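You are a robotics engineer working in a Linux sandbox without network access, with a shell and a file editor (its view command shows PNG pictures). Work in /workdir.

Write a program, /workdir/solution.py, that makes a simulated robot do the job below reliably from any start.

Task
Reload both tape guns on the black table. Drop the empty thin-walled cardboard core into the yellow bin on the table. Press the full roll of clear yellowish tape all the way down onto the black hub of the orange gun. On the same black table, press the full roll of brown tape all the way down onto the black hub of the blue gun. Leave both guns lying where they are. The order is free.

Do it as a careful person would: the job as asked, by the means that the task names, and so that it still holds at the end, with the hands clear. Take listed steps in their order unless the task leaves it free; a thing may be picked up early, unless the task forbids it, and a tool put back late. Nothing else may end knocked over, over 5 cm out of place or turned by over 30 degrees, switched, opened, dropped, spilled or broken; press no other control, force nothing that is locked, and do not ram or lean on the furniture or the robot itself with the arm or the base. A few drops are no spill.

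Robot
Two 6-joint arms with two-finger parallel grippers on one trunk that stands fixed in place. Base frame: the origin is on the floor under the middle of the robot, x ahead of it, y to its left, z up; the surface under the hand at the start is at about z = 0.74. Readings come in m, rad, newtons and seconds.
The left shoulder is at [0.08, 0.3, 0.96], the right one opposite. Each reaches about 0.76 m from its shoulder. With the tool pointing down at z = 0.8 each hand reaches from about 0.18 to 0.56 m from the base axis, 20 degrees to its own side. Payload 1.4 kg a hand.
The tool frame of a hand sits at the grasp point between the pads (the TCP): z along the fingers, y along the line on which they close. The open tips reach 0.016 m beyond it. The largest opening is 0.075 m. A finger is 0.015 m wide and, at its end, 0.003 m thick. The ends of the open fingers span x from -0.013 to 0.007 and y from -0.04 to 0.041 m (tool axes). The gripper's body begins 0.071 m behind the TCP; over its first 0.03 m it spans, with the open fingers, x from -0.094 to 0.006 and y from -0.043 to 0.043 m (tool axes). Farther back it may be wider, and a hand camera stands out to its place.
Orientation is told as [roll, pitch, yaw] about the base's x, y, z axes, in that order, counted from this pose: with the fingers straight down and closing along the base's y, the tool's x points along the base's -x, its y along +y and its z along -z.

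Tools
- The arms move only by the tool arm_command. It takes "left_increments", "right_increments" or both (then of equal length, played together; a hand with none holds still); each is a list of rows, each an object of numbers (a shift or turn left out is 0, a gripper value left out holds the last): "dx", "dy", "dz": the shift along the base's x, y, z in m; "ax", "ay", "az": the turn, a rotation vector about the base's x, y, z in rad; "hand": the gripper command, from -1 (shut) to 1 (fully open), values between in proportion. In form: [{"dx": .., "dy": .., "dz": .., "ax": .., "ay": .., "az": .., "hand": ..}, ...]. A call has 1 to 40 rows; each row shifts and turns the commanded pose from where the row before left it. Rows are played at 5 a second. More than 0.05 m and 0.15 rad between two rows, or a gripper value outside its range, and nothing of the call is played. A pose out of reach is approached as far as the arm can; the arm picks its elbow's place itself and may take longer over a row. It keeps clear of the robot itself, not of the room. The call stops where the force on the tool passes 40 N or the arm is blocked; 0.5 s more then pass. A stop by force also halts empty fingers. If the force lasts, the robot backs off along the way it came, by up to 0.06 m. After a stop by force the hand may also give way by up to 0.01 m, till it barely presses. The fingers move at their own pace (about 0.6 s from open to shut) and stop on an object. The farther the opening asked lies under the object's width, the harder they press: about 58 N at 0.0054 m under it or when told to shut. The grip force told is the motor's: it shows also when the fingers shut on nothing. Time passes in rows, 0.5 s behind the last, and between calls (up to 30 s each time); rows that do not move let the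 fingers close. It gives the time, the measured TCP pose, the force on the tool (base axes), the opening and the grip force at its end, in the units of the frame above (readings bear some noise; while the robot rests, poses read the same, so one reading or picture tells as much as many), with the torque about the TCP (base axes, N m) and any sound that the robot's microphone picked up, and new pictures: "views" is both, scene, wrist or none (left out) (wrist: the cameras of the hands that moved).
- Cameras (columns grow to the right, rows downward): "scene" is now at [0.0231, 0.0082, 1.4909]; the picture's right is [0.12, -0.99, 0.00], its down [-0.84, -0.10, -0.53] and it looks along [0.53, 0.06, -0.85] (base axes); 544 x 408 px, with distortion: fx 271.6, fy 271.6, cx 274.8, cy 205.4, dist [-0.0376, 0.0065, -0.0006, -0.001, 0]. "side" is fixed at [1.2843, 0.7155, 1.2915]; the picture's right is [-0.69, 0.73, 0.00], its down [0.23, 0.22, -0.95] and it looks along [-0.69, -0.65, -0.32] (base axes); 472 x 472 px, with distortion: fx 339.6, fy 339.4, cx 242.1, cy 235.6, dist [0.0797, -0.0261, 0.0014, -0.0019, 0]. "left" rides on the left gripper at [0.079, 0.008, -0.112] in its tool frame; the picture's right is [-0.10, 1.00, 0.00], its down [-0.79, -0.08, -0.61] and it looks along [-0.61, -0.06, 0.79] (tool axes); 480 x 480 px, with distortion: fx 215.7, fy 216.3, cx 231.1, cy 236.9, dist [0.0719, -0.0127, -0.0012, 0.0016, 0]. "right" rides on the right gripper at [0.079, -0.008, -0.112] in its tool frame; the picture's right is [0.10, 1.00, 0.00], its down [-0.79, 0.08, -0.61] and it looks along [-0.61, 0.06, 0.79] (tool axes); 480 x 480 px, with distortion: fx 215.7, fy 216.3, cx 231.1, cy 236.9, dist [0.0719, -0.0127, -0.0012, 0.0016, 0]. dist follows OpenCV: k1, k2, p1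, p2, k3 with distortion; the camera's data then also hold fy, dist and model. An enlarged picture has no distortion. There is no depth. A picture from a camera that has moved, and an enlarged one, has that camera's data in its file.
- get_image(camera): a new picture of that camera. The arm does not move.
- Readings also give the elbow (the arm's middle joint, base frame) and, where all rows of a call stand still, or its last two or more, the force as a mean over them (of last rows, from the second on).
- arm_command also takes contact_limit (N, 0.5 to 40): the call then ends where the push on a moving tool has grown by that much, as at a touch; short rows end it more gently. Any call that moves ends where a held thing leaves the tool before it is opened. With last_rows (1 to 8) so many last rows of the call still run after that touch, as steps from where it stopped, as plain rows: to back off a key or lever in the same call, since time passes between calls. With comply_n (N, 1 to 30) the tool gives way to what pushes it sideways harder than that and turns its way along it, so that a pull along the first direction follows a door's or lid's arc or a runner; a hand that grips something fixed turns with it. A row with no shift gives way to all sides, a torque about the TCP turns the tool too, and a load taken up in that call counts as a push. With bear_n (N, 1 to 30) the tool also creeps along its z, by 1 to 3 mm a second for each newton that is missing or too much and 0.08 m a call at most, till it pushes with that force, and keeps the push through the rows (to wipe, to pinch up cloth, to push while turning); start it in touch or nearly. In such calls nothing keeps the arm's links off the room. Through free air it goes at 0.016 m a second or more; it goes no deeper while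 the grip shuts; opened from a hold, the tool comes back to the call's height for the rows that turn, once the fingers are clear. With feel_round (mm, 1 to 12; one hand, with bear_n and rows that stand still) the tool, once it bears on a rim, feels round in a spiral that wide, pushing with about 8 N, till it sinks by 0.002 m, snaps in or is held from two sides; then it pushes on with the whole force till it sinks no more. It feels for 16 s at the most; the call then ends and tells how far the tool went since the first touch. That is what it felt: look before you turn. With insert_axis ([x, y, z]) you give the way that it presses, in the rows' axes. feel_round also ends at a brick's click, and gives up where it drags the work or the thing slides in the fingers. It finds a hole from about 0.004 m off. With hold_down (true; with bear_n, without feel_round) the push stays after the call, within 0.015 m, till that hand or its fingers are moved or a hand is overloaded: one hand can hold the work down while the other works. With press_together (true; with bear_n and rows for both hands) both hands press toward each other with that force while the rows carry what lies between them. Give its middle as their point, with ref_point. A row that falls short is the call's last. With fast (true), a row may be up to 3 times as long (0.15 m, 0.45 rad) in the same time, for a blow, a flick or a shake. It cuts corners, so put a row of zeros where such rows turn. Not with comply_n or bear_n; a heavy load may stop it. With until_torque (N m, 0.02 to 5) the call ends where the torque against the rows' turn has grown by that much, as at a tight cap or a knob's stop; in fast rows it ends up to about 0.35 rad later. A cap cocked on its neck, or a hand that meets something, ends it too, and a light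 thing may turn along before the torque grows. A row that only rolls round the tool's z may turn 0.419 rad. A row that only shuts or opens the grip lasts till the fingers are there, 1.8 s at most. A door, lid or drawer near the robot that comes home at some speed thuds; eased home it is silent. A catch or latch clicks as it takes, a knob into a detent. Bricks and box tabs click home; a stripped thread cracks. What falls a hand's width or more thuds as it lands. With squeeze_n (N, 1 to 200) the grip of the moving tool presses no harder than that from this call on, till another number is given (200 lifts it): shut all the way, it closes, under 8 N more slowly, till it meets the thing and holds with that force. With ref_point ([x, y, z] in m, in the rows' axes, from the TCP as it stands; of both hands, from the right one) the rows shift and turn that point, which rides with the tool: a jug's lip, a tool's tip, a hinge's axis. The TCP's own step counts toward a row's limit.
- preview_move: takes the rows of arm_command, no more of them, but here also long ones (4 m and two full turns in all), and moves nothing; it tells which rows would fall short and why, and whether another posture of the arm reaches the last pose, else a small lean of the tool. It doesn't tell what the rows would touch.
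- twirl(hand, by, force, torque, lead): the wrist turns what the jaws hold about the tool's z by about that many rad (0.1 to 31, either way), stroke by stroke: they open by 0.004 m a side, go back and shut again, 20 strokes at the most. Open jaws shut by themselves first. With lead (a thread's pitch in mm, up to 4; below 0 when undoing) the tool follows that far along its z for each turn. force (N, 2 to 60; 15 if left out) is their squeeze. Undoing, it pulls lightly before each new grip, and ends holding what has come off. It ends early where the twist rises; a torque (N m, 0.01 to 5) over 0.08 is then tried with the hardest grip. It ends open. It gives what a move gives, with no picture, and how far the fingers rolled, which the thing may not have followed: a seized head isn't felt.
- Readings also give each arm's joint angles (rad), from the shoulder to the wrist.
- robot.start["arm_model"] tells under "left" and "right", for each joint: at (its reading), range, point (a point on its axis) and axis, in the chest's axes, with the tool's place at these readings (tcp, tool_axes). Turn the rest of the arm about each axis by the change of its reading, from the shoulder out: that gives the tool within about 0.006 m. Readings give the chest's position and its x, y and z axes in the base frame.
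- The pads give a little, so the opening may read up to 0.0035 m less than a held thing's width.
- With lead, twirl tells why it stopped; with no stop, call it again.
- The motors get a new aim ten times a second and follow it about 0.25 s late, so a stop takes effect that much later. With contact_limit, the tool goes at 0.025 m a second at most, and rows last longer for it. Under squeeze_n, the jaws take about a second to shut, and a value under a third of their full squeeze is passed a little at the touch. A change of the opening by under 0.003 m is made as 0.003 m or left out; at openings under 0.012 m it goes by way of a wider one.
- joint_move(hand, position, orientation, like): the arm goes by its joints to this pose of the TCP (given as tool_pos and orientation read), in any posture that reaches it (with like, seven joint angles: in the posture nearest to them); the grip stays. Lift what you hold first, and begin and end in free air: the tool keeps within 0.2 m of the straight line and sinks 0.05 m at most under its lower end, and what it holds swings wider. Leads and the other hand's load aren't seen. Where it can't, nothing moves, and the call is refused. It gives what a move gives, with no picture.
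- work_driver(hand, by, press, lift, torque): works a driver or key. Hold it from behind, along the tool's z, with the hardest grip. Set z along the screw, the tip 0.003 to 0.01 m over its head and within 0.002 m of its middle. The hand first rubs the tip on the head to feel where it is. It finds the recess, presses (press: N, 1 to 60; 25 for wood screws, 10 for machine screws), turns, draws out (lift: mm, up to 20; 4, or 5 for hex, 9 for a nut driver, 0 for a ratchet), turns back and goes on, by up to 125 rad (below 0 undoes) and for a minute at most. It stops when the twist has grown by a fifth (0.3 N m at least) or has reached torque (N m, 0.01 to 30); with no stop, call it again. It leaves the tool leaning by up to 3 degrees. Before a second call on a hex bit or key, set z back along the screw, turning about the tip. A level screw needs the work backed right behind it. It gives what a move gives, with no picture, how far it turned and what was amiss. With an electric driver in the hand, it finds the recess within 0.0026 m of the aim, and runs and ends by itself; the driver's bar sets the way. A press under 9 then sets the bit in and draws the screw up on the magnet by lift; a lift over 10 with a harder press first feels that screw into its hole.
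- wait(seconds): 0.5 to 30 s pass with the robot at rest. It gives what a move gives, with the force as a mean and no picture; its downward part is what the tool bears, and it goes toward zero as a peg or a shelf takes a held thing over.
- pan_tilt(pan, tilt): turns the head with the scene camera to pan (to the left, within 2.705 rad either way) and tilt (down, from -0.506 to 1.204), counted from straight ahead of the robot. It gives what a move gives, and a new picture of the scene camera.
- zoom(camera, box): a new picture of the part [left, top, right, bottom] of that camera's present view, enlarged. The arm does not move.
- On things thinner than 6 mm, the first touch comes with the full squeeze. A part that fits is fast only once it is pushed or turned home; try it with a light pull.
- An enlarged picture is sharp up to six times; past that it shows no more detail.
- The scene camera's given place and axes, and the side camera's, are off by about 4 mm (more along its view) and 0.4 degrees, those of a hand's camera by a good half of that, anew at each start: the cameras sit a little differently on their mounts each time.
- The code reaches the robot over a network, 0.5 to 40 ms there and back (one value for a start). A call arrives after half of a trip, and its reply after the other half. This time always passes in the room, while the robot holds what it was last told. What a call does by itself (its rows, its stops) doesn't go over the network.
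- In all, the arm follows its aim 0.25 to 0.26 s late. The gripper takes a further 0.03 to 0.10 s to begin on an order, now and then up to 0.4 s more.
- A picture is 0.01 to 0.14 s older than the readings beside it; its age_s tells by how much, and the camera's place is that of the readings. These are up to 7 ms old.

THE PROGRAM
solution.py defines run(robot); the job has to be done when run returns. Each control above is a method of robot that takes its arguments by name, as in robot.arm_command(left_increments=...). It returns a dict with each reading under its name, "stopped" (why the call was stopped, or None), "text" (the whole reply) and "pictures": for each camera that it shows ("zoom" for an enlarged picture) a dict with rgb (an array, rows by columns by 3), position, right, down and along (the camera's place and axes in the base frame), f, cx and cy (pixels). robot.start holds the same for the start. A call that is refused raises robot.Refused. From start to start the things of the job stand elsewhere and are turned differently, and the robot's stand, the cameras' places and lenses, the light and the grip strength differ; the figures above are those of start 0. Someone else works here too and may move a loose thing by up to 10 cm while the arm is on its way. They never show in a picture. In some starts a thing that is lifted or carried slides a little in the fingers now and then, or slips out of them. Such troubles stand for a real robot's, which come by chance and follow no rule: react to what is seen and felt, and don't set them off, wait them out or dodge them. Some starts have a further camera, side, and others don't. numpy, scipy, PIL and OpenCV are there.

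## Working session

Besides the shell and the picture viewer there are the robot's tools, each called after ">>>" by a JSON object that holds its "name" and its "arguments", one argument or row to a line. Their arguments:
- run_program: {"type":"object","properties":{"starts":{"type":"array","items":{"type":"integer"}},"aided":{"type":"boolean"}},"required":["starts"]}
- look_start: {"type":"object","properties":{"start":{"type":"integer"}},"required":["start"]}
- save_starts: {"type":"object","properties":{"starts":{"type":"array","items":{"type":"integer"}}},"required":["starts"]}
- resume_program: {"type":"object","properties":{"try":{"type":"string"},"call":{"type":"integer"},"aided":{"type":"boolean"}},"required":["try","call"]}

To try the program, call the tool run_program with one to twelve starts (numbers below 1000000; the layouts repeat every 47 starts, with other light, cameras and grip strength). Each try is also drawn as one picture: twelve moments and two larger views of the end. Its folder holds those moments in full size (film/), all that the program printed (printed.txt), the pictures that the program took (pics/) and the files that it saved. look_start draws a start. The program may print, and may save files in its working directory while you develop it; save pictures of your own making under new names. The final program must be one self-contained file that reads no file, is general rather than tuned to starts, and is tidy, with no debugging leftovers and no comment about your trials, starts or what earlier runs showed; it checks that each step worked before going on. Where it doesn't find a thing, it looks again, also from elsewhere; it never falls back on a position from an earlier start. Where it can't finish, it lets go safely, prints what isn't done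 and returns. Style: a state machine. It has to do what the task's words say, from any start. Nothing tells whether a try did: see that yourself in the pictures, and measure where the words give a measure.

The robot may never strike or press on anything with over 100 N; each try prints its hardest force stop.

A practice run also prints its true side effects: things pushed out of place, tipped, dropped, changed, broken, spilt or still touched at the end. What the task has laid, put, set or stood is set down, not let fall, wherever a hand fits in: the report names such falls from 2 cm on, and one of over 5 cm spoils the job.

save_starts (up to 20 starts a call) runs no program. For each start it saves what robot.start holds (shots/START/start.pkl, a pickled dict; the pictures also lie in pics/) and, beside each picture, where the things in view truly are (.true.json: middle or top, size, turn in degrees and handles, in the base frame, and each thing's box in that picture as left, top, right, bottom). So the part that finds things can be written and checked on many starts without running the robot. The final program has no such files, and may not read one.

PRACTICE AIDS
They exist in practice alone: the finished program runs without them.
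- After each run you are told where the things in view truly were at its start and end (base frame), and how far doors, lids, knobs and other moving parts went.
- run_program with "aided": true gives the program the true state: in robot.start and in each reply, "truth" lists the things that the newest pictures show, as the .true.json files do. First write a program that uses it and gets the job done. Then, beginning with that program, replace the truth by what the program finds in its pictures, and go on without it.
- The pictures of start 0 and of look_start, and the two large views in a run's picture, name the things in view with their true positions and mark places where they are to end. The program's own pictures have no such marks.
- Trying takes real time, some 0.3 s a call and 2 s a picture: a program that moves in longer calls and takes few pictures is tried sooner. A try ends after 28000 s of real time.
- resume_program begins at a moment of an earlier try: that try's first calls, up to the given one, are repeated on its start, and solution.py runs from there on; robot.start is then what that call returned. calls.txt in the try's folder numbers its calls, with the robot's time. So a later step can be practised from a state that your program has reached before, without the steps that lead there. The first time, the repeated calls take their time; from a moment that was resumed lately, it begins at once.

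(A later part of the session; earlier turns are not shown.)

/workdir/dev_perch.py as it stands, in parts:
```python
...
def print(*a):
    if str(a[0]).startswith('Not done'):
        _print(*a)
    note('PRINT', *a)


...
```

View /tmp/m.png

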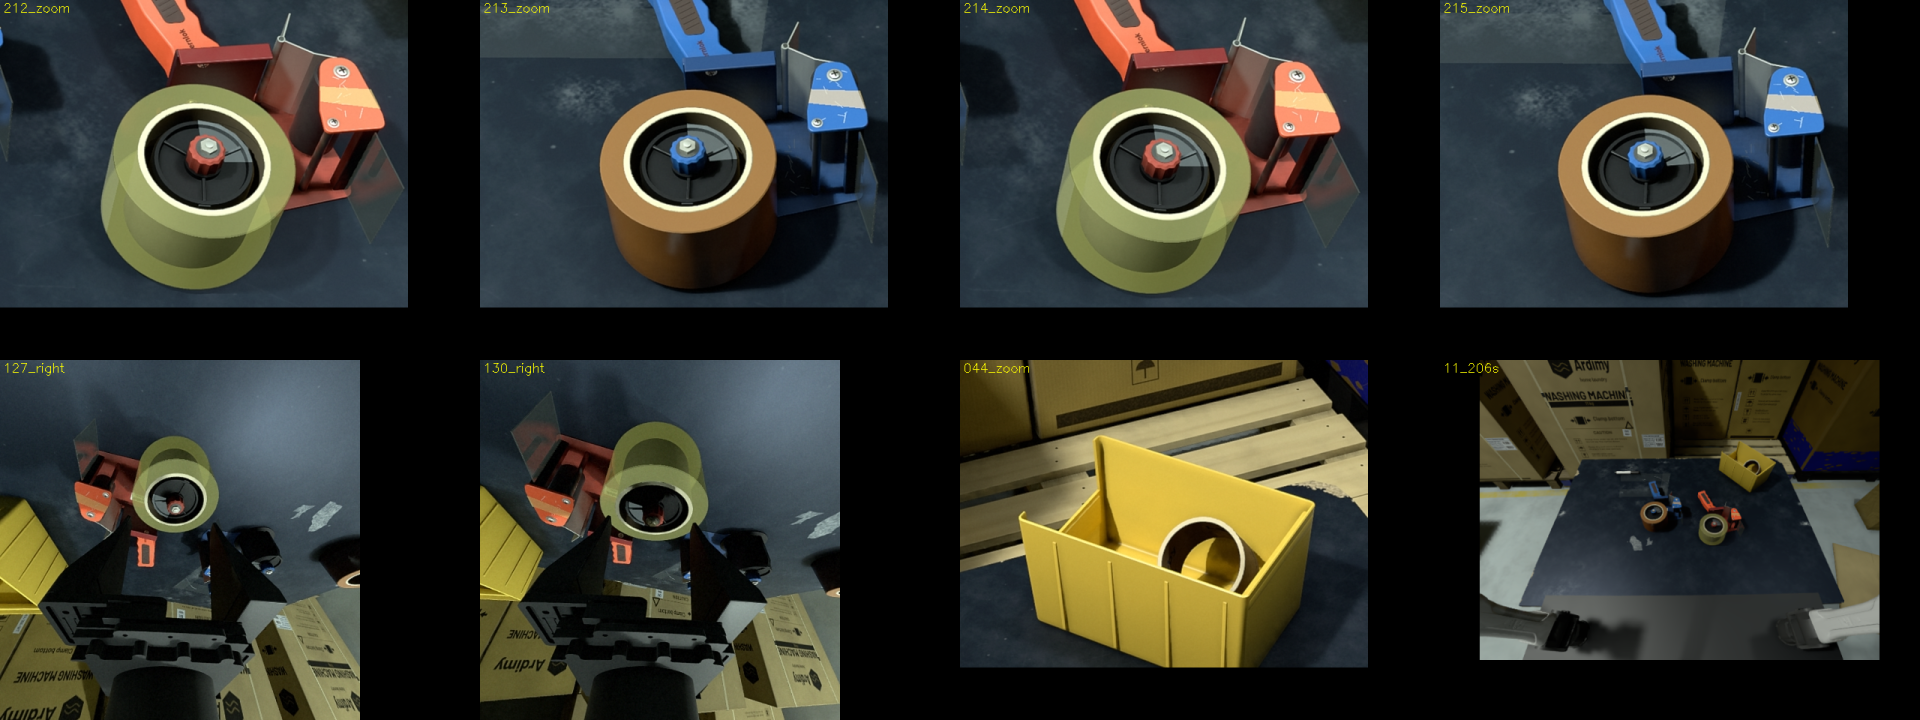

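```bash
cd /workdir; cmp solution.py solution_v11.py.bak && echo same; python3 - <<'E'
import glob,re,random
seen={int(re.search(r'start(\d+)',d).group(1))%47 for d in glob.glob('runs/05[01]_start*')+glob.glob('runs/049_start*')}
used={int(re.search(r'start(\d+)',d).group(1)) for d in glob.glob('runs/*_start*')}
left=[l for l in range(47) if l not in seen]
print(len(left),left)
random.seed(5)
out=[]
for l in left:
    while True:
        n=random.randrange(720000,990000); n+= (l-n)%47
        if n not in used: break
    out.append(n)
print(out[:12]);print(out[12:])
E
```

```text
same
21 [2, 3, 6, 10, 13, 15, 17, 18, 21, 24, 25, 27, 29, 30, 31, 36, 37, 42, 44, 45, 46]
[853945, 907996, 735227, 964121, 850619, 747221, 802260, 779372, 914970, 965968, 849315, 919629]
[773508, 850730, 726886, 833628, 934021, 866534, 815494, 924206, 803699]
```

>>> {"name": "run_program", "arguments": {
  "starts": [853945,907996,735227,964121,850619,747221,802260,779372,914970,965968,849315,919629]
}}

```text
start 853945: the program ran to its end; ended at 204 s after 170 calls; force stops 0; side effects: none; picture: runs/052_start853945/film.png
truly, at the start (base frame, m): empty tape core middle [0.285, -0.122, 0.776], turned -115.0 degrees; parts bin middle [0.804, -0.381, 0.802], turned 108.0 degrees; clear tape roll middle [0.541, -0.312, 0.776], turned -131.0 degrees; orange tape gun hub top [0.447, -0.078, 0.746], turned -90.0 degrees; brown tape stock roll middle [0.391, 0.465, 0.776], turned 111.0 degrees; blue tape gun hub top [0.51, 0.17, 0.747], turned -90.0 degrees; orange gun wiper middle [0.446, -0.196, 0.782], turned to 0.0 degrees (shut -20.0, open 50.0); first clear tape length middle [0.512, -0.362, 0.776], turned to -0.0 degrees (shut 0.0, open 140.0); blue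 gun brake knob middle [0.51, 0.17, 0.823], turned to 0.0 degrees (shut 0.0, open 180.0); orange gun roller middle [0.511, -0.176, 0.782], turned to -0.0 degrees (shut 0.0, open 360.0); blue gun hub spring middle [0.528, 0.201, 0.778], slid to -0.0 (shut 0.0, open 0.004); blue gun hub middle [0.51, 0.17, 0.777], turned to -0.1 degrees (shut 0.0, open 360.0); orange gun tape guide middle [0.538, -0.158, 0.786], turned to -0.2 degrees (shut 0.0, open 38.0); orange gun brake knob middle [0.447, -0.078, 0.823], turned to 0.0 degrees (shut 0.0, open 180.0); orange gun hub middle [0.447, -0.079, 0.777], turned to -0.0 degrees (shut 0.0, open 360.0); orange gun hub spring middle [0.465, -0.047, 0.778], slid to -0.0 (shut 0.0, open 0.004)
truly, at the end (base frame, m): empty tape core middle [0.818, -0.388, 0.78], turned -160.0 degrees; parts bin middle [0.804, -0.381, 0.802], turned 108.0 degrees; clear tape roll middle [0.447, -0.079, 0.782], turned -140.0 degrees; brown tape stock roll middle [0.511, 0.171, 0.782], turned 75.0 degrees; blue tape gun hub top [0.51, 0.17, 0.746], turned -90.0 degrees
truly, parts that move: orange gun wiper turns from -20 (shut) to 50 (open) degrees: 0 at the start, 0 to 0 on the way, 0 at the end; first clear tape length turns from 0 (shut) to 140 (open) degrees: -0 at the start, -0.1 to -0 on the way, 0 at the end; blue gun brake knob turns from 0 (shut) to 180 (open) degrees: 0 at the start, 0 to 0 on the way, 0 at the end; orange gun roller turns from 0 (shut) to 360 (open) degrees: -0 at the start, -0 to -0 on the way, -0 at the end; blue gun hub spring slides from 0 (shut) to 4 (open) mm: -0 at the start, -0 to 1.4 on the way, 1.2 at the end; blue gun hub turns from 0 (shut) to 360 (open) degrees: -0.1 at the start, -1.3 to 0 on the way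, 0 at the end; orange gun tape guide turns from 0 (shut) to 38 (open) degrees: -0.2 at the start, -0.2 to -0.2 on the way, -0.2 at the end; orange gun brake knob turns from 0 (shut) to 180 (open) degrees: 0 at the start, 0 to 0 on the way, 0 at the end

start 907996: the program ran to its end; ended at 197 s after 169 calls; force stops 0; side effects: none; picture: runs/052_start907996/film.png
truly, at the start (base frame, m): empty tape core middle [0.32, 0.013, 0.776], turned 47.0 degrees; parts bin middle [0.779, -0.337, 0.802], turned -86.0 degrees; clear tape roll middle [0.529, -0.219, 0.776], turned 118.0 degrees; orange tape gun hub top [0.447, 0.022, 0.746], turned -90.0 degrees; brown tape stock roll middle [0.284, 0.388, 0.776], turned 168.0 degrees; blue tape gun hub top [0.51, 0.27, 0.747], turned -90.0 degrees; blue gun brake knob middle [0.51, 0.27, 0.823], turned to 0.0 degrees (shut 0.0, open 180.0); fifth clear tape length middle [0.482, -0.252, 0.776], turned to -0.0 degrees (shut 0.0, open 140.0); fourth clear tape length middle [0.473, -0.232, 0.776], turned to 0.0 degrees (shut 0.0, open 140.0); sixth clear tape length middle [0.497, -0.267, 0.776], turned to 0.0 degrees (shut 0.0, open 140.0); blue gun hub middle [0.51, 0.27, 0.777], turned to -0.1 degrees (shut 0.0, open 360.0); seventh clear tape length middle [0.517, -0.275, 0.776], turned to 0.0 degrees (shut 0.0, open 140.0); blue gun hub spring middle [0.528, 0.301, 0.778], slid to -0.0 (shut 0.0, open 0.004); blue gun wiper middle [0.509, 0.152, 0.782], turned to -0.0 degrees (shut -20.0, open 50.0); orange gun wiper middle [0.446, -0.096, 0.782], turned to 0.0 degrees (shut -20.0, open 50.0); blue gun roller middle [0.574, 0.172, 0.782], turned to 1.9 degrees (shut 0.0, open 360.0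)
truly, at the end (base frame, m): empty tape core middle [0.813, -0.337, 0.78], turned 7.0 degrees; parts bin middle [0.779, -0.337, 0.802], turned -85.0 degrees; clear tape roll middle [0.447, 0.021, 0.782], turned 163.0 degrees; orange tape gun hub top [0.446, 0.021, 0.746], turned -89.0 degrees; brown tape stock roll middle [0.51, 0.271, 0.782], turned -166.0 degrees; blue tape gun hub top [0.51, 0.27, 0.746], turned -90.0 degrees
truly, parts that move: blue gun brake knob turns from 0 (shut) to 180 (open) degrees: 0 at the start, 0 to 0 on the way, 0 at the end; fifth clear tape length turns from 0 (shut) to 140 (open) degrees: -0 at the start, -0.1 to -0 on the way, 0 at the end; fourth clear tape length turns from 0 (shut) to 140 (open) degrees: 0 at the start, -0.1 to 0 on the way, -0 at the end; sixth clear tape length turns from 0 (shut) to 140 (open) degrees: 0 at the start, -0.1 to 0 on the way, -0 at the end; blue gun hub turns from 0 (shut) to 360 (open) degrees: -0.1 at the start, -1.3 to -0.1 on the way, -0.7 at the end; seventh clear tape length turns from 0 (shut) to 140 (open) degrees: 0 at the start, 0 to 0 on the way, -0 at the end; blue gun hub spring slides from 0 (shut) to 4 (open) mm: -0 at the start, -0 to 1.5 on the way, 1.2 at the end; blue gun wiper turns from -20 (shut) to 50 (open) degrees: -0 at the start, -0 to -0 on the way, 0 at the end

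start 735227: the program ran to its end; ended at 220 s after 185 calls; force stops 0; side effects: none; picture: runs/052_start735227/film.png
truly, at the start (base frame, m): empty tape core middle [0.368, -0.288, 0.776], turned -113.0 degrees; parts bin middle [0.769, -0.384, 0.802], turned 102.0 degrees; clear tape roll middle [0.524, -0.491, 0.776], turned 168.0 degrees; orange tape gun hub top [0.497, -0.128, 0.746], turned -90.0 degrees; brown tape stock roll middle [0.338, 0.238, 0.776], turned -115.0 degrees; orange gun wiper middle [0.496, -0.246, 0.782], turned to 0.0 degrees (shut -20.0, open 50.0); orange gun roller middle [0.561, -0.226, 0.782], turned to -0.0 degrees (shut 0.0, open 360.0); orange gun brake knob middle [0.497, -0.128, 0.823], turned to 0.0 degrees (shut 0.0, open 180.0); orange gun hub middle [0.497, -0.129, 0.777], turned to -0.0 degrees (shut 0.0, open 360.0); first clear tape length middle [0.467, -0.489, 0.776], turned to -0.0 degrees (shut 0.0, open 140.0); orange gun tape guide middle [0.588, -0.208, 0.786], turned to -0.2 degrees (shut 0.0, open 38.0); second clear tape length middle [0.47, -0.511, 0.776], turned to -0.0 degrees (shut 0.0, open 140.0); blue gun brake knob middle [0.56, 0.12, 0.823], turned to 0.0 degrees (shut 0.0, open 180.0); orange gun hub spring middle [0.515, -0.097, 0.778], slid to -0.0 (shut 0.0, open 0.004); blue gun hub spring middle [0.578, 0.151, 0.778], slid to -0.0 (shut 0.0, open 0.004); blue gun hub middle [0.56, 0.12, 0.777], turned to -0.1 degrees (shut 0.0, open 360.0)
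truly, at the end (base frame, m): empty tape core middle [0.77, -0.381, 0.78], turned -148.0 degrees; parts bin middle [0.769, -0.384, 0.802], turned 102.0 degrees; clear tape roll middle [0.495, -0.129, 0.782], turned 180.0 degrees; orange tape gun hub top [0.495, -0.13, 0.746], turned -89.0 degrees; brown tape stock roll middle [0.559, 0.12, 0.782], turned -104.0 degrees
truly, parts that move: orange gun wiper turns from -20 (shut) to 50 (open) degrees: 0 at the start, 0 to 0 on the way, 0 at the end; orange gun roller turns from 0 (shut) to 360 (open) degrees: -0 at the start, -0 to -0 on the way, -0 at the end; orange gun brake knob turns from 0 (shut) to 180 (open) degrees: 0 at the start, 0 to 0 on the way, 0 at the end; orange gun hub turns from 0 (shut) to 360 (open) degrees: -0 at the start, -1.2 to 0.3 on the way, -1.2 at the end; first clear tape length turns from 0 (shut) to 140 (open) degrees: -0 at the start, -0.1 to -0 on the way, -0 at the end; orange gun tape guide turns from 0 (shut) to 38 (open) degrees: -0.2 at the start, -0.2 to -0.2 on the way, -0.2 at the end; second clear tape length turns from 0 (shut) to 140 (open) degrees: -0 at the start, -0.1 to -0 on the way, 0 at the end; blue gun brake knob turns from 0 (shut) to 180 (open) degrees: 0 at the start, 0 to 0 on the way, 0 at the end
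Setback in APPROACH: the core tube isn't where it was.

start 964121: the program ran to its end; ended at 243 s after 199 calls; force stops 0; side effects: none; picture: runs/052_start964121/film.png
truly, at the start (base frame, m): empty tape core middle [0.269, -0.23, 0.776], turned -92.0 degrees; parts bin middle [0.805, -0.298, 0.802], turned 89.0 degrees; clear tape roll middle [0.451, -0.291, 0.776], turned -167.0 degrees; orange tape gun hub top [0.497, -0.028, 0.746], turned -90.0 degrees; brown tape stock roll middle [0.392, 0.417, 0.776], turned -133.0 degrees; blue tape gun hub top [0.56, 0.22, 0.747], turned -90.0 degrees; first clear tape length middle [0.398, -0.314, 0.776], turned to -0.0 degrees (shut 0.0, open 140.0); second clear tape length middle [0.411, -0.332, 0.776], turned to -0.0 degrees (shut 0.0, open 140.0); clear tape end middle [0.506, -0.275, 0.776], turned to 0.0 degrees (shut 0.0, open 140.0); blue gun brake knob middle [0.56, 0.22, 0.823], turned to 0.0 degrees (shut 0.0, open 180.0); orange gun wiper middle [0.496, -0.146, 0.782], turned to 0.0 degrees (shut -20.0, open 50.0); blue gun hub middle [0.56, 0.22, 0.777], turned to -0.1 degrees (shut 0.0, open 360.0); blue gun hub spring middle [0.578, 0.251, 0.778], slid to -0.0 (shut 0.0, open 0.004); orange gun roller middle [0.561, -0.126, 0.782], turned to -0.0 degrees (shut 0.0, open 360.0); blue gun wiper middle [0.559, 0.102, 0.782], turned to -0.0 degrees (shut -20.0, open 50.0); orange gun tape guide middle [0.588, -0.108, 0.786], turned to -0.2 degrees (shut 0.0, open 38.0)
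truly, at the end (base frame, m): empty tape core middle [0.813, -0.325, 0.78], turned -148.0 degrees; parts bin middle [0.805, -0.298, 0.802], turned 89.0 degrees; clear tape roll middle [0.495, -0.029, 0.782], turned -174.0 degrees; orange tape gun hub top [0.494, -0.03, 0.746], turned -89.0 degrees; brown tape stock roll middle [0.558, 0.22, 0.782], turned -158.0 degrees; blue tape gun hub top [0.558, 0.219, 0.746], turned -89.0 degrees
truly, parts that move: first clear tape length turns from 0 (shut) to 140 (open) degrees: -0 at the start, -0.1 to -0 on the way, -0 at the end; second clear tape length turns from 0 (shut) to 140 (open) degrees: -0 at the start, -0.1 to -0 on the way, 0 at the end; clear tape end turns from 0 (shut) to 140 (open) degrees: 0 at the start, 0 to 0 on the way, 0 at the end; blue gun brake knob turns from 0 (shut) to 180 (open) degrees: 0 at the start, 0 to 0 on the way, 0 at the end; orange gun wiper turns from -20 (shut) to 50 (open) degrees: 0 at the start, 0 to 0 on the way, 0 at the end; blue gun hub turns from 0 (shut) to 360 (open) degrees: -0.1 at the start, -0.1 to 6 on the way, 6 at the end; blue gun hub spring slides from 0 (shut) to 4 (open) mm: -0 at the start, -0 to 1.6 on the way, 1.2 at the end; orange gun roller turns from 0 (shut) to 360 (open) degrees: -0 at the start, -0 to -0 on the way, -0 at the end
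Setback in APPROACH: the core tube isn't where it was.

start 850619: the program ran to its end; ended at 207 s after 177 calls; force stops 0; side effects: none; picture: runs/052_start850619/film.png
truly, at the start (base frame, m): empty tape core middle [0.346, -0.118, 0.776], turned -82.0 degrees; parts bin middle [0.812, -0.329, 0.802], turned -129.0 degrees; clear tape roll middle [0.548, -0.307, 0.776], turned -81.0 degrees; orange tape gun hub top [0.497, -0.028, 0.746], turned -90.0 degrees; brown tape stock roll middle [0.339, 0.322, 0.776], turned -165.0 degrees; blue tape gun hub top [0.56, 0.22, 0.747], turned -90.0 degrees; blue gun brake knob middle [0.56, 0.22, 0.823], turned to 0.0 degrees (shut 0.0, open 180.0); eighth clear tape length middle [0.558, -0.25, 0.776], turned to 0.0 degrees (shut 0.0, open 140.0); orange gun wiper middle [0.496, -0.146, 0.782], turned to 0.0 degrees (shut -20.0, open 50.0); blue gun hub middle [0.56, 0.22, 0.777], turned to -0.1 degrees (shut 0.0, open 360.0); seventh clear tape length middle [0.578, -0.258, 0.776], turned to 0.0 degrees (shut 0.0, open 140.0); blue gun hub spring middle [0.578, 0.251, 0.778], slid to -0.0 (shut 0.0, open 0.004); orange gun roller middle [0.561, -0.126, 0.782], turned to -0.0 degrees (shut 0.0, open 360.0); blue gun wiper middle [0.559, 0.102, 0.782], turned to -0.0 degrees (shut -20.0, open 50.0); orange gun tape guide middle [0.588, -0.108, 0.786], turned to -0.2 degrees (shut 0.0, open 38.0); orange gun brake knob middle [0.497, -0.028, 0.823], turned to 0.0 degrees (shut 0.0, open 180.0)
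truly, at the end (base frame, m): empty tape core middle [0.831, -0.317, 0.78], turned -93.0 degrees; parts bin middle [0.812, -0.329, 0.802], turned -129.0 degrees; clear tape roll middle [0.495, -0.03, 0.782], turned -75.0 degrees; orange tape gun hub top [0.495, -0.031, 0.746], turned -89.0 degrees; brown tape stock roll middle [0.56, 0.22, 0.782], turned -168.0 degrees; blue tape gun hub top [0.56, 0.219, 0.746], turned -90.0 degrees
truly, parts that move: blue gun brake knob turns from 0 (shut) to 180 (open) degrees: 0 at the start, 0 to 0 on the way, 0 at the end; eighth clear tape length turns from 0 (shut) to 140 (open) degrees: 0 at the start, 0 to 0 on the way, 0 at the end; orange gun wiper turns from -20 (shut) to 50 (open) degrees: 0 at the start, 0 to 0 on the way, 0 at the end; blue gun hub turns from 0 (shut) to 360 (open) degrees: -0.1 at the start, -2.9 to -0.1 on the way, -2.9 at the end; seventh clear tape length turns from 0 (shut) to 140 (open) degrees: 0 at the start, 0 to 0 on the way, 0 at the end; blue gun hub spring slides from 0 (shut) to 4 (open) mm: -0 at the start, -0 to 1.4 on the way, 1.2 at the end; orange gun roller turns from 0 (shut) to 360 (open) degrees: -0 at the start, -0 to -0 on the way, -0 at the end; blue gun wiper turns from -20 (shut) to 50 (open) degrees: -0 at the start, -0 to -0 on the way, 0 at the end

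start 747221: the program ran to its end; ended at 228 s after 196 calls; force stops 0; side effects: none; picture: runs/052_start747221/film.png
truly, at the start (base frame, m): empty tape core middle [0.249, -0.138, 0.776], turned 53.0 degrees; parts bin middle [0.809, -0.284, 0.802], turned -104.0 degrees; clear tape roll middle [0.537, -0.245, 0.776], turned -81.0 degrees; orange tape gun hub top [0.497, -0.028, 0.746], turned -90.0 degrees; brown tape stock roll middle [0.391, 0.339, 0.776], turned -167.0 degrees; blue tape gun hub top [0.56, 0.22, 0.747], turned -90.0 degrees; blue gun brake knob middle [0.56, 0.22, 0.823], turned to 0.0 degrees (shut 0.0, open 180.0); orange gun wiper middle [0.496, -0.146, 0.782], turned to 0.0 degrees (shut -20.0, open 50.0); blue gun hub middle [0.56, 0.22, 0.777], turned to -0.1 degrees (shut 0.0, open 360.0); blue gun hub spring middle [0.578, 0.251, 0.778], slid to -0.0 (shut 0.0, open 0.004); orange gun roller middle [0.561, -0.126, 0.782], turned to -0.0 degrees (shut 0.0, open 360.0); blue gun wiper middle [0.559, 0.102, 0.782], turned to -0.0 degrees (shut -20.0, open 50.0); orange gun tape guide middle [0.588, -0.108, 0.786], turned to -0.2 degrees (shut 0.0, open 38.0); orange gun brake knob middle [0.497, -0.028, 0.823], turned to 0.0 degrees (shut 0.0, open 180.0); orange gun hub middle [0.497, -0.029, 0.777], turned to -0.0 degrees (shut 0.0, open 360.0); blue gun roller middle [0.624, 0.122, 0.782], turned to 1.9 degrees (shut 0.0, open 360.0)
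truly, at the end (base frame, m): empty tape core middle [0.812, -0.281, 0.78], turned 4.0 degrees; parts bin middle [0.809, -0.284, 0.802], turned -104.0 degrees; clear tape roll middle [0.496, -0.03, 0.782], turned -84.0 degrees; orange tape gun hub top [0.496, -0.03, 0.746], turned -89.0 degrees; brown tape stock roll middle [0.561, 0.22, 0.782], turned 163.0 degrees; blue tape gun hub top [0.561, 0.219, 0.746], turned -90.0 degrees
truly, parts that move: blue gun brake knob turns from 0 (shut) to 180 (open) degrees: 0 at the start, 0 to 0 on the way, 0 at the end; orange gun wiper turns from -20 (shut) to 50 (open) degrees: 0 at the start, 0 to 0 on the way, 0 at the end; blue gun hub turns from 0 (shut) to 360 (open) degrees: -0.1 at the start, -1.5 to 0 on the way, -1.5 at the end; blue gun hub spring slides from 0 (shut) to 4 (open) mm: -0 at the start, -0 to 2.2 on the way, 1.2 at the end; orange gun roller turns from 0 (shut) to 360 (open) degrees: -0 at the start, -0 to -0 on the way, -0 at the end; blue gun wiper turns from -20 (shut) to 50 (open) degrees: -0 at the start, -0 to -0 on the way, -0 at the end; orange gun tape guide turns from 0 (shut) to 38 (open) degrees: -0.2 at the start, -0.2 to -0.2 on the way, -0.2 at the end; orange gun brake knob turns from 0 (shut) to 180 (open) degrees: 0 at the start, 0 to 0 on the way, 0 at the end
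Setback in APPROACH: the core tube isn't where it was.

start 802260: the program ran to its end; ended at 197 s after 172 calls; force stops 0; side effects: none; picture: runs/052_start802260/film.png
truly, at the start (base frame, m): empty tape core middle [0.325, -0.205, 0.776], turned -138.0 degrees; parts bin middle [0.814, -0.287, 0.802], turned 43.0 degrees; clear tape roll middle [0.544, -0.327, 0.776], turned -91.0 degrees; orange tape gun hub top [0.447, -0.078, 0.746], turned -90.0 degrees; brown tape stock roll middle [0.297, 0.349, 0.776], turned -26.0 degrees; blue tape gun hub top [0.51, 0.17, 0.747], turned -90.0 degrees; orange gun wiper middle [0.446, -0.196, 0.782], turned to 0.0 degrees (shut -20.0, open 50.0); blue gun brake knob middle [0.51, 0.17, 0.823], turned to 0.0 degrees (shut 0.0, open 180.0); blue gun hub spring middle [0.528, 0.201, 0.778], slid to -0.0 (shut 0.0, open 0.004); orange gun roller middle [0.511, -0.176, 0.782], turned to -0.0 degrees (shut 0.0, open 360.0); eighth clear tape length middle [0.564, -0.273, 0.776], turned to 0.0 degrees (shut 0.0, open 140.0); blue gun hub middle [0.51, 0.17, 0.777], turned to -0.1 degrees (shut 0.0, open 360.0); orange gun tape guide middle [0.538, -0.158, 0.786], turned to -0.2 degrees (shut 0.0, open 38.0); orange gun brake knob middle [0.447, -0.078, 0.823], turned to 0.0 degrees (shut 0.0, open 180.0); orange gun hub middle [0.447, -0.079, 0.777], turned to -0.0 degrees (shut 0.0, open 360.0); orange gun hub spring middle [0.465, -0.047, 0.778], slid to -0.0 (shut 0.0, open 0.004)
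truly, at the end (base frame, m): empty tape core middle [0.83, -0.299, 0.78], turned -138.0 degrees; parts bin middle [0.814, -0.287, 0.802], turned 43.0 degrees; clear tape roll middle [0.447, -0.078, 0.782], turned -47.0 degrees; orange tape gun hub top [0.446, -0.079, 0.746], turned -90.0 degrees; brown tape stock roll middle [0.51, 0.169, 0.782], turned 1.0 degrees; blue tape gun hub top [0.509, 0.169, 0.746], turned -89.0 degrees
truly, parts that move: orange gun wiper turns from -20 (shut) to 50 (open) degrees: 0 at the start, 0 to 0 on the way, 0 at the end; blue gun brake knob turns from 0 (shut) to 180 (open) degrees: 0 at the start, 0 to 0 on the way, 0 at the end; blue gun hub spring slides from 0 (shut) to 4 (open) mm: -0 at the start, -0 to 2.3 on the way, 1.6 at the end; orange gun roller turns from 0 (shut) to 360 (open) degrees: -0 at the start, -0 to -0 on the way, -0 at the end; eighth clear tape length turns from 0 (shut) to 140 (open) degrees: 0 at the start, 0 to 0 on the way, -0 at the end; blue gun hub turns from 0 (shut) to 360 (open) degrees: -0.1 at the start, -0.1 to 1.5 on the way, 0.4 at the end; orange gun tape guide turns from 0 (shut) to 38 (open) degrees: -0.2 at the start, -0.2 to -0.2 on the way, -0.2 at the end; orange gun brake knob turns from 0 (shut) to 180 (open) degrees: 0 at the start, 0 to 0 on the way, 0 at the end

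start 779372: the program ran to its end; ended at 223 s after 186 calls; force stops 0; side effects: none; picture: runs/052_start779372/film.png
truly, at the start (base frame, m): empty tape core middle [0.295, -0.296, 0.776], turned -129.0 degrees; parts bin middle [0.751, -0.482, 0.802], turned 165.0 degrees; clear tape roll middle [0.498, -0.492, 0.776], turned 5.0 degrees; orange tape gun hub top [0.497, -0.128, 0.746], turned -90.0 degrees; brown tape stock roll middle [0.355, 0.187, 0.776], turned 177.0 degrees; blue tape gun hub top [0.56, 0.12, 0.747], turned -90.0 degrees; orange gun wiper middle [0.496, -0.246, 0.782], turned to 0.0 degrees (shut -20.0, open 50.0); sixth clear tape length middle [0.466, -0.444, 0.776], turned to 0.0 degrees (shut 0.0, open 140.0); fifth clear tape length middle [0.486, -0.436, 0.776], turned to -0.0 degrees (shut 0.0, open 140.0); seventh clear tape length middle [0.451, -0.459, 0.776], turned to 0.0 degrees (shut 0.0, open 140.0); fourth clear tape length middle [0.507, -0.435, 0.776], turned to 0.0 degrees (shut 0.0, open 140.0); orange gun roller middle [0.561, -0.226, 0.782], turned to -0.0 degrees (shut 0.0, open 360.0); orange gun brake knob middle [0.497, -0.128, 0.823], turned to 0.0 degrees (shut 0.0, open 180.0); eighth clear tape length middle [0.442, -0.479, 0.776], turned to 0.0 degrees (shut 0.0, open 140.0); third clear tape length middle [0.527, -0.443, 0.776], turned to 0.0 degrees (shut 0.0, open 140.0); orange gun hub middle [0.497, -0.129, 0.777], turned to -0.0 degrees (shut 0.0, open 360.0)
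truly, at the end (base frame, m): empty tape core middle [0.778, -0.475, 0.78], turned -178.0 degrees; parts bin middle [0.751, -0.482, 0.802], turned 165.0 degrees; clear tape roll middle [0.497, -0.128, 0.782], turned 27.0 degrees; orange tape gun hub top [0.496, -0.128, 0.746], turned -90.0 degrees; brown tape stock roll middle [0.562, 0.119, 0.782], turned -145.0 degrees; blue tape gun hub top [0.562, 0.119, 0.746], turned -90.0 degrees
truly, parts that move: orange gun wiper turns from -20 (shut) to 50 (open) degrees: 0 at the start, 0 to 0 on the way, 0 at the end; sixth clear tape length turns from 0 (shut) to 140 (open) degrees: 0 at the start, 0 to 0 on the way, 0 at the end; fifth clear tape length turns from 0 (shut) to 140 (open) degrees: -0 at the start, -0 to -0 on the way, 0 at the end; seventh clear tape length turns from 0 (shut) to 140 (open) degrees: 0 at the start, 0 to 0 on the way, 0 at the end; fourth clear tape length turns from 0 (shut) to 140 (open) degrees: 0 at the start, 0 to 0 on the way, -0 at the end; orange gun roller turns from 0 (shut) to 360 (open) degrees: -0 at the start, -0 to -0 on the way, -0 at the end; orange gun brake knob turns from 0 (shut) to 180 (open) degrees: 0 at the start, 0 to 0 on the way, 0 at the end; eighth clear tape length turns from 0 (shut) to 140 (open) degrees: 0 at the start, 0 to 0 on the way, 0 at the end
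Setback in APPROACH: the brown tube isn't where it was.

start 914970: the program ran to its end; ended at 231 s after 197 calls; force stops 0; side effects: none; picture: runs/052_start914970/film.png
truly, at the start (base frame, m): empty tape core middle [0.28, -0.166, 0.776], turned -158.0 degrees; parts bin middle [0.756, -0.331, 0.802], turned 63.0 degrees; clear tape roll middle [0.423, -0.31, 0.776], turned 9.0 degrees; orange tape gun hub top [0.447, 0.022, 0.746], turned -90.0 degrees; brown tape stock roll middle [0.266, 0.411, 0.776], turned -9.0 degrees; blue tape gun hub top [0.51, 0.27, 0.747], turned -90.0 degrees; eighth clear tape length middle [0.366, -0.3, 0.776], turned to 0.0 degrees (shut 0.0, open 140.0); seventh clear tape length middle [0.374, -0.28, 0.776], turned to 0.0 degrees (shut 0.0, open 140.0); clear tape end middle [0.367, -0.322, 0.776], turned to 0.0 degrees (shut 0.0, open 140.0); third clear tape length middle [0.449, -0.259, 0.776], turned to 0.0 degrees (shut 0.0, open 140.0); blue gun brake knob middle [0.51, 0.27, 0.823], turned to 0.0 degrees (shut 0.0, open 180.0); blue gun hub middle [0.51, 0.27, 0.777], turned to -0.1 degrees (shut 0.0, open 360.0); blue gun hub spring middle [0.528, 0.301, 0.778], slid to -0.0 (shut 0.0, open 0.004); blue gun wiper middle [0.509, 0.152, 0.782], turned to -0.0 degrees (shut -20.0, open 50.0); orange gun wiper middle [0.446, -0.096, 0.782], turned to 0.0 degrees (shut -20.0, open 50.0); blue gun roller middle [0.574, 0.172, 0.782], turned to 1.9 degrees (shut 0.0, open 360.0)
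truly, at the end (base frame, m): empty tape core middle [0.759, -0.321, 0.78], turned 137.0 degrees; parts bin middle [0.756, -0.331, 0.802], turned 63.0 degrees; clear tape roll middle [0.446, 0.02, 0.782], turned 16.0 degrees; orange tape gun hub top [0.446, 0.02, 0.746], turned -89.0 degrees; brown tape stock roll middle [0.51, 0.27, 0.782], turned 15.0 degrees; blue tape gun hub top [0.51, 0.269, 0.746], turned -90.0 degrees
truly, parts that move: eighth clear tape length turns from 0 (shut) to 140 (open) degrees: 0 at the start, 0 to 0 on the way, 0 at the end; seventh clear tape length turns from 0 (shut) to 140 (open) degrees: 0 at the start, 0 to 0 on the way, 0 at the end; clear tape end turns from 0 (shut) to 140 (open) degrees: 0 at the start, 0 to 0 on the way, 0 at the end; third clear tape length turns from 0 (shut) to 140 (open) degrees: 0 at the start, 0 to 0 on the way, 0 at the end; blue gun brake knob turns from 0 (shut) to 180 (open) degrees: 0 at the start, 0 to 0 on the way, 0 at the end; blue gun hub turns from 0 (shut) to 360 (open) degrees: -0.1 at the start, -0.7 to -0.1 on the way, -0.1 at the end; blue gun hub spring slides from 0 (shut) to 4 (open) mm: -0 at the start, -0 to 1.5 on the way, 1.2 at the end; blue gun wiper turns from -20 (shut) to 50 (open) degrees: -0 at the start, -0 to -0 on the way, 0 at the end
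Setback in APPROACH: the core tube isn't where it was.

start 965968: the program ran to its end; ended at 211 s after 176 calls; force stops 0; side effects: none; picture: runs/052_start965968/film.png
truly, at the start (base frame, m): empty tape core middle [0.297, -0.154, 0.776], turned -169.0 degrees; parts bin middle [0.76, -0.382, 0.802], turned -178.0 degrees; clear tape roll middle [0.509, -0.313, 0.776], turned -26.0 degrees; orange tape gun hub top [0.497, -0.028, 0.746], turned -90.0 degrees; brown tape stock roll middle [0.337, 0.413, 0.776], turned -5.0 degrees; blue tape gun hub top [0.56, 0.22, 0.747], turned -90.0 degrees; clear tape end middle [0.456, -0.291, 0.776], turned to 0.0 degrees (shut 0.0, open 140.0); eighth clear tape length middle [0.468, -0.273, 0.776], turned to 0.0 degrees (shut 0.0, open 140.0); seventh clear tape length middle [0.486, -0.261, 0.776], turned to 0.0 degrees (shut 0.0, open 140.0); blue gun brake knob middle [0.56, 0.22, 0.823], turned to 0.0 degrees (shut 0.0, open 180.0); orange gun wiper middle [0.496, -0.146, 0.782], turned to 0.0 degrees (shut -20.0, open 50.0); blue gun hub middle [0.56, 0.22, 0.777], turned to -0.1 degrees (shut 0.0, open 360.0); blue gun hub spring middle [0.578, 0.251, 0.778], slid to -0.0 (shut 0.0, open 0.004); orange gun roller middle [0.561, -0.126, 0.782], turned to -0.0 degrees (shut 0.0, open 360.0); orange gun tape guide middle [0.588, -0.108, 0.786], turned to -0.2 degrees (shut 0.0, open 38.0); orange gun brake knob middle [0.497, -0.028, 0.823], turned to 0.0 degrees (shut 0.0, open 180.0)
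truly, at the end (base frame, m): empty tape core middle [0.782, -0.342, 0.78], turned 141.0 degrees; parts bin middle [0.76, -0.382, 0.802], turned -178.0 degrees; clear tape roll middle [0.498, -0.023, 0.782], turned -30.0 degrees; orange tape gun hub top [0.498, -0.023, 0.746], turned -92.0 degrees; brown tape stock roll middle [0.561, 0.22, 0.782], turned -58.0 degrees; blue tape gun hub top [0.56, 0.219, 0.746], turned -90.0 degrees
truly, parts that move: clear tape end turns from 0 (shut) to 140 (open) degrees: 0 at the start, 0 to 0 on the way, 0 at the end; eighth clear tape length turns from 0 (shut) to 140 (open) degrees: 0 at the start, 0 to 0 on the way, 0 at the end; seventh clear tape length turns from 0 (shut) to 140 (open) degrees: 0 at the start, 0 to 0 on the way, 0 at the end; blue gun brake knob turns from 0 (shut) to 180 (open) degrees: 0 at the start, 0 to 0 on the way, 0 at the end; orange gun wiper turns from -20 (shut) to 50 (open) degrees: 0 at the start, 0 to 0 on the way, -0 at the end; blue gun hub turns from 0 (shut) to 360 (open) degrees: -0.1 at the start, -0.2 to 1.9 on the way, 1.9 at the end; blue gun hub spring slides from 0 (shut) to 4 (open) mm: -0 at the start, -0 to 1.7 on the way, 1.6 at the end; orange gun roller turns from 0 (shut) to 360 (open) degrees: -0 at the start, -0 to -0 on the way, -0 at the end

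start 849315: the program ran to its end; ended at 202 s after 172 calls; force stops 0; side effects: none; picture: runs/052_start849315/film.png
truly, at the start (base frame, m): empty tape core middle [0.314, -0.302, 0.776], turned 143.0 degrees; parts bin middle [0.765, -0.439, 0.802], turned -2.0 degrees; clear tape roll middle [0.48, -0.444, 0.776], turned -10.0 degrees; orange tape gun hub top [0.497, -0.128, 0.746], turned -90.0 degrees; brown tape stock roll middle [0.437, 0.282, 0.776], turned 142.0 degrees; blue tape gun hub top [0.56, 0.12, 0.747], turned -90.0 degrees; orange gun wiper middle [0.496, -0.246, 0.782], turned to 0.0 degrees (shut -20.0, open 50.0); seventh clear tape length middle [0.443, -0.4, 0.776], turned to 0.0 degrees (shut 0.0, open 140.0); sixth clear tape length middle [0.462, -0.389, 0.776], turned to 0.0 degrees (shut 0.0, open 140.0); eighth clear tape length middle [0.43, -0.416, 0.776], turned to 0.0 degrees (shut 0.0, open 140.0); clear tape end middle [0.423, -0.437, 0.776], turned to 0.0 degrees (shut 0.0, open 140.0); fourth clear tape length middle [0.504, -0.392, 0.776], turned to 0.0 degrees (shut 0.0, open 140.0); third clear tape length middle [0.521, -0.404, 0.776], turned to 0.0 degrees (shut 0.0, open 140.0); orange gun brake knob middle [0.497, -0.128, 0.823], turned to 0.0 degrees (shut 0.0, open 180.0); orange gun roller middle [0.561, -0.226, 0.782], turned to -0.0 degrees (shut 0.0, open 360.0); orange gun hub middle [0.497, -0.129, 0.777], turned to -0.0 degrees (shut 0.0, open 360.0)
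truly, at the end (base frame, m): empty tape core middle [0.79, -0.431, 0.78], turned 97.0 degrees; parts bin middle [0.765, -0.439, 0.802], turned -2.0 degrees; clear tape roll middle [0.497, -0.128, 0.782], turned 12.0 degrees; orange tape gun hub top [0.496, -0.129, 0.746], turned -90.0 degrees; brown tape stock roll middle [0.56, 0.12, 0.782], turned 138.0 degrees; blue tape gun hub top [0.559, 0.119, 0.746], turned -89.0 degrees
truly, parts that move: orange gun wiper turns from -20 (shut) to 50 (open) degrees: 0 at the start, 0 to 0 on the way, 0 at the end; seventh clear tape length turns from 0 (shut) to 140 (open) degrees: 0 at the start, 0 to 0 on the way, 0 at the end; sixth clear tape length turns from 0 (shut) to 140 (open) degrees: 0 at the start, 0 to 0 on the way, 0 at the end; eighth clear tape length turns from 0 (shut) to 140 (open) degrees: 0 at the start, 0 to 0 on the way, 0 at the end; clear tape end turns from 0 (shut) to 140 (open) degrees: 0 at the start, 0 to 0 on the way, 0 at the end; fourth clear tape length turns from 0 (shut) to 140 (open) degrees: 0 at the start, 0 to 0 on the way, 0 at the end; third clear tape length turns from 0 (shut) to 140 (open) degrees: 0 at the start, 0 to 0 on the way, 0 at the end; orange gun brake knob turns from 0 (shut) to 180 (open) degrees: 0 at the start, 0 to 0 on the way, 0 at the end

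start 919629: the program ran to its end; ended at 226 s after 200 calls; force stops 0; side effects: none; picture: runs/052_start919629/film.png
truly, at the start (base frame, m): empty tape core middle [0.222, -0.423, 0.776], turned 4.0 degrees; parts bin middle [0.731, -0.501, 0.802], turned 69.0 degrees; clear tape roll middle [0.402, -0.463, 0.776], turned -117.0 degrees; orange tape gun hub top [0.447, -0.178, 0.746], turned -90.0 degrees; brown tape stock roll middle [0.507, 0.339, 0.776], turned -141.0 degrees; blue tape gun hub top [0.51, 0.07, 0.747], turned -90.0 degrees; orange gun wiper middle [0.446, -0.296, 0.782], turned to 0.0 degrees (shut -20.0, open 50.0); orange gun brake knob middle [0.447, -0.178, 0.823], turned to 0.0 degrees (shut 0.0, open 180.0); orange gun roller middle [0.511, -0.276, 0.782], turned to -0.0 degrees (shut 0.0, open 360.0); clear tape end middle [0.425, -0.411, 0.776], turned to 0.0 degrees (shut 0.0, open 140.0); orange gun hub middle [0.447, -0.179, 0.777], turned to -0.0 degrees (shut 0.0, open 360.0); orange gun tape guide middle [0.538, -0.258, 0.786], turned to -0.2 degrees (shut 0.0, open 38.0); orange gun hub spring middle [0.465, -0.147, 0.778], slid to -0.0 (shut 0.0, open 0.004); orange tape gun middle [0.537, -0.216, 0.782], turned -90.0 degrees; fourth clear tape length middle [0.445, -0.501, 0.776], turned to 0.0 degrees (shut 0.0, open 140.0); third clear tape length middle [0.428, -0.514, 0.776], turned to 0.0 degrees (shut 0.0, open 140.0)
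truly, at the end (base frame, m): empty tape core middle [0.729, -0.497, 0.78], turned -62.0 degrees; parts bin middle [0.731, -0.501, 0.802], turned 69.0 degrees; clear tape roll middle [0.447, -0.178, 0.782], turned -111.0 degrees; orange tape gun hub top [0.447, -0.178, 0.746], turned -90.0 degrees; brown tape stock roll middle [0.51, 0.071, 0.782], turned -166.0 degrees; blue tape gun hub top [0.51, 0.07, 0.746], turned -90.0 degrees
truly, parts that move: orange gun wiper turns from -20 (shut) to 50 (open) degrees: 0 at the start, 0 to 0 on the way, 0 at the end; orange gun brake knob turns from 0 (shut) to 180 (open) degrees: 0 at the start, 0 to 0 on the way, 0 at the end; orange gun roller turns from 0 (shut) to 360 (open) degrees: -0 at the start, -0 to -0 on the way, -0 at the end; clear tape end turns from 0 (shut) to 140 (open) degrees: 0 at the start, 0 to 0 on the way, 0 at the end; orange gun hub turns from 0 (shut) to 360 (open) degrees: -0 at the start, -5.7 to 0.2 on the way, -5.7 at the end; orange gun tape guide turns from 0 (shut) to 38 (open) degrees: -0.2 at the start, -0.2 to -0.2 on the way, -0.2 at the end; orange gun hub spring slides from 0 (shut) to 4 (open) mm: -0 at the start, -0 to -0 on the way, -0 at the end; fourth clear tape length turns from 0 (shut) to 140 (open) degrees: 0 at the start, 0 to 0 on the way, -0 at the end
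Setback in GRASP: the brown tube hangs on the very fingertips.
Setback in STAND: the left arm stopped: stopped in row 5 (left hand): the held thing left the tool; the commanded pose is now the measured one.
```

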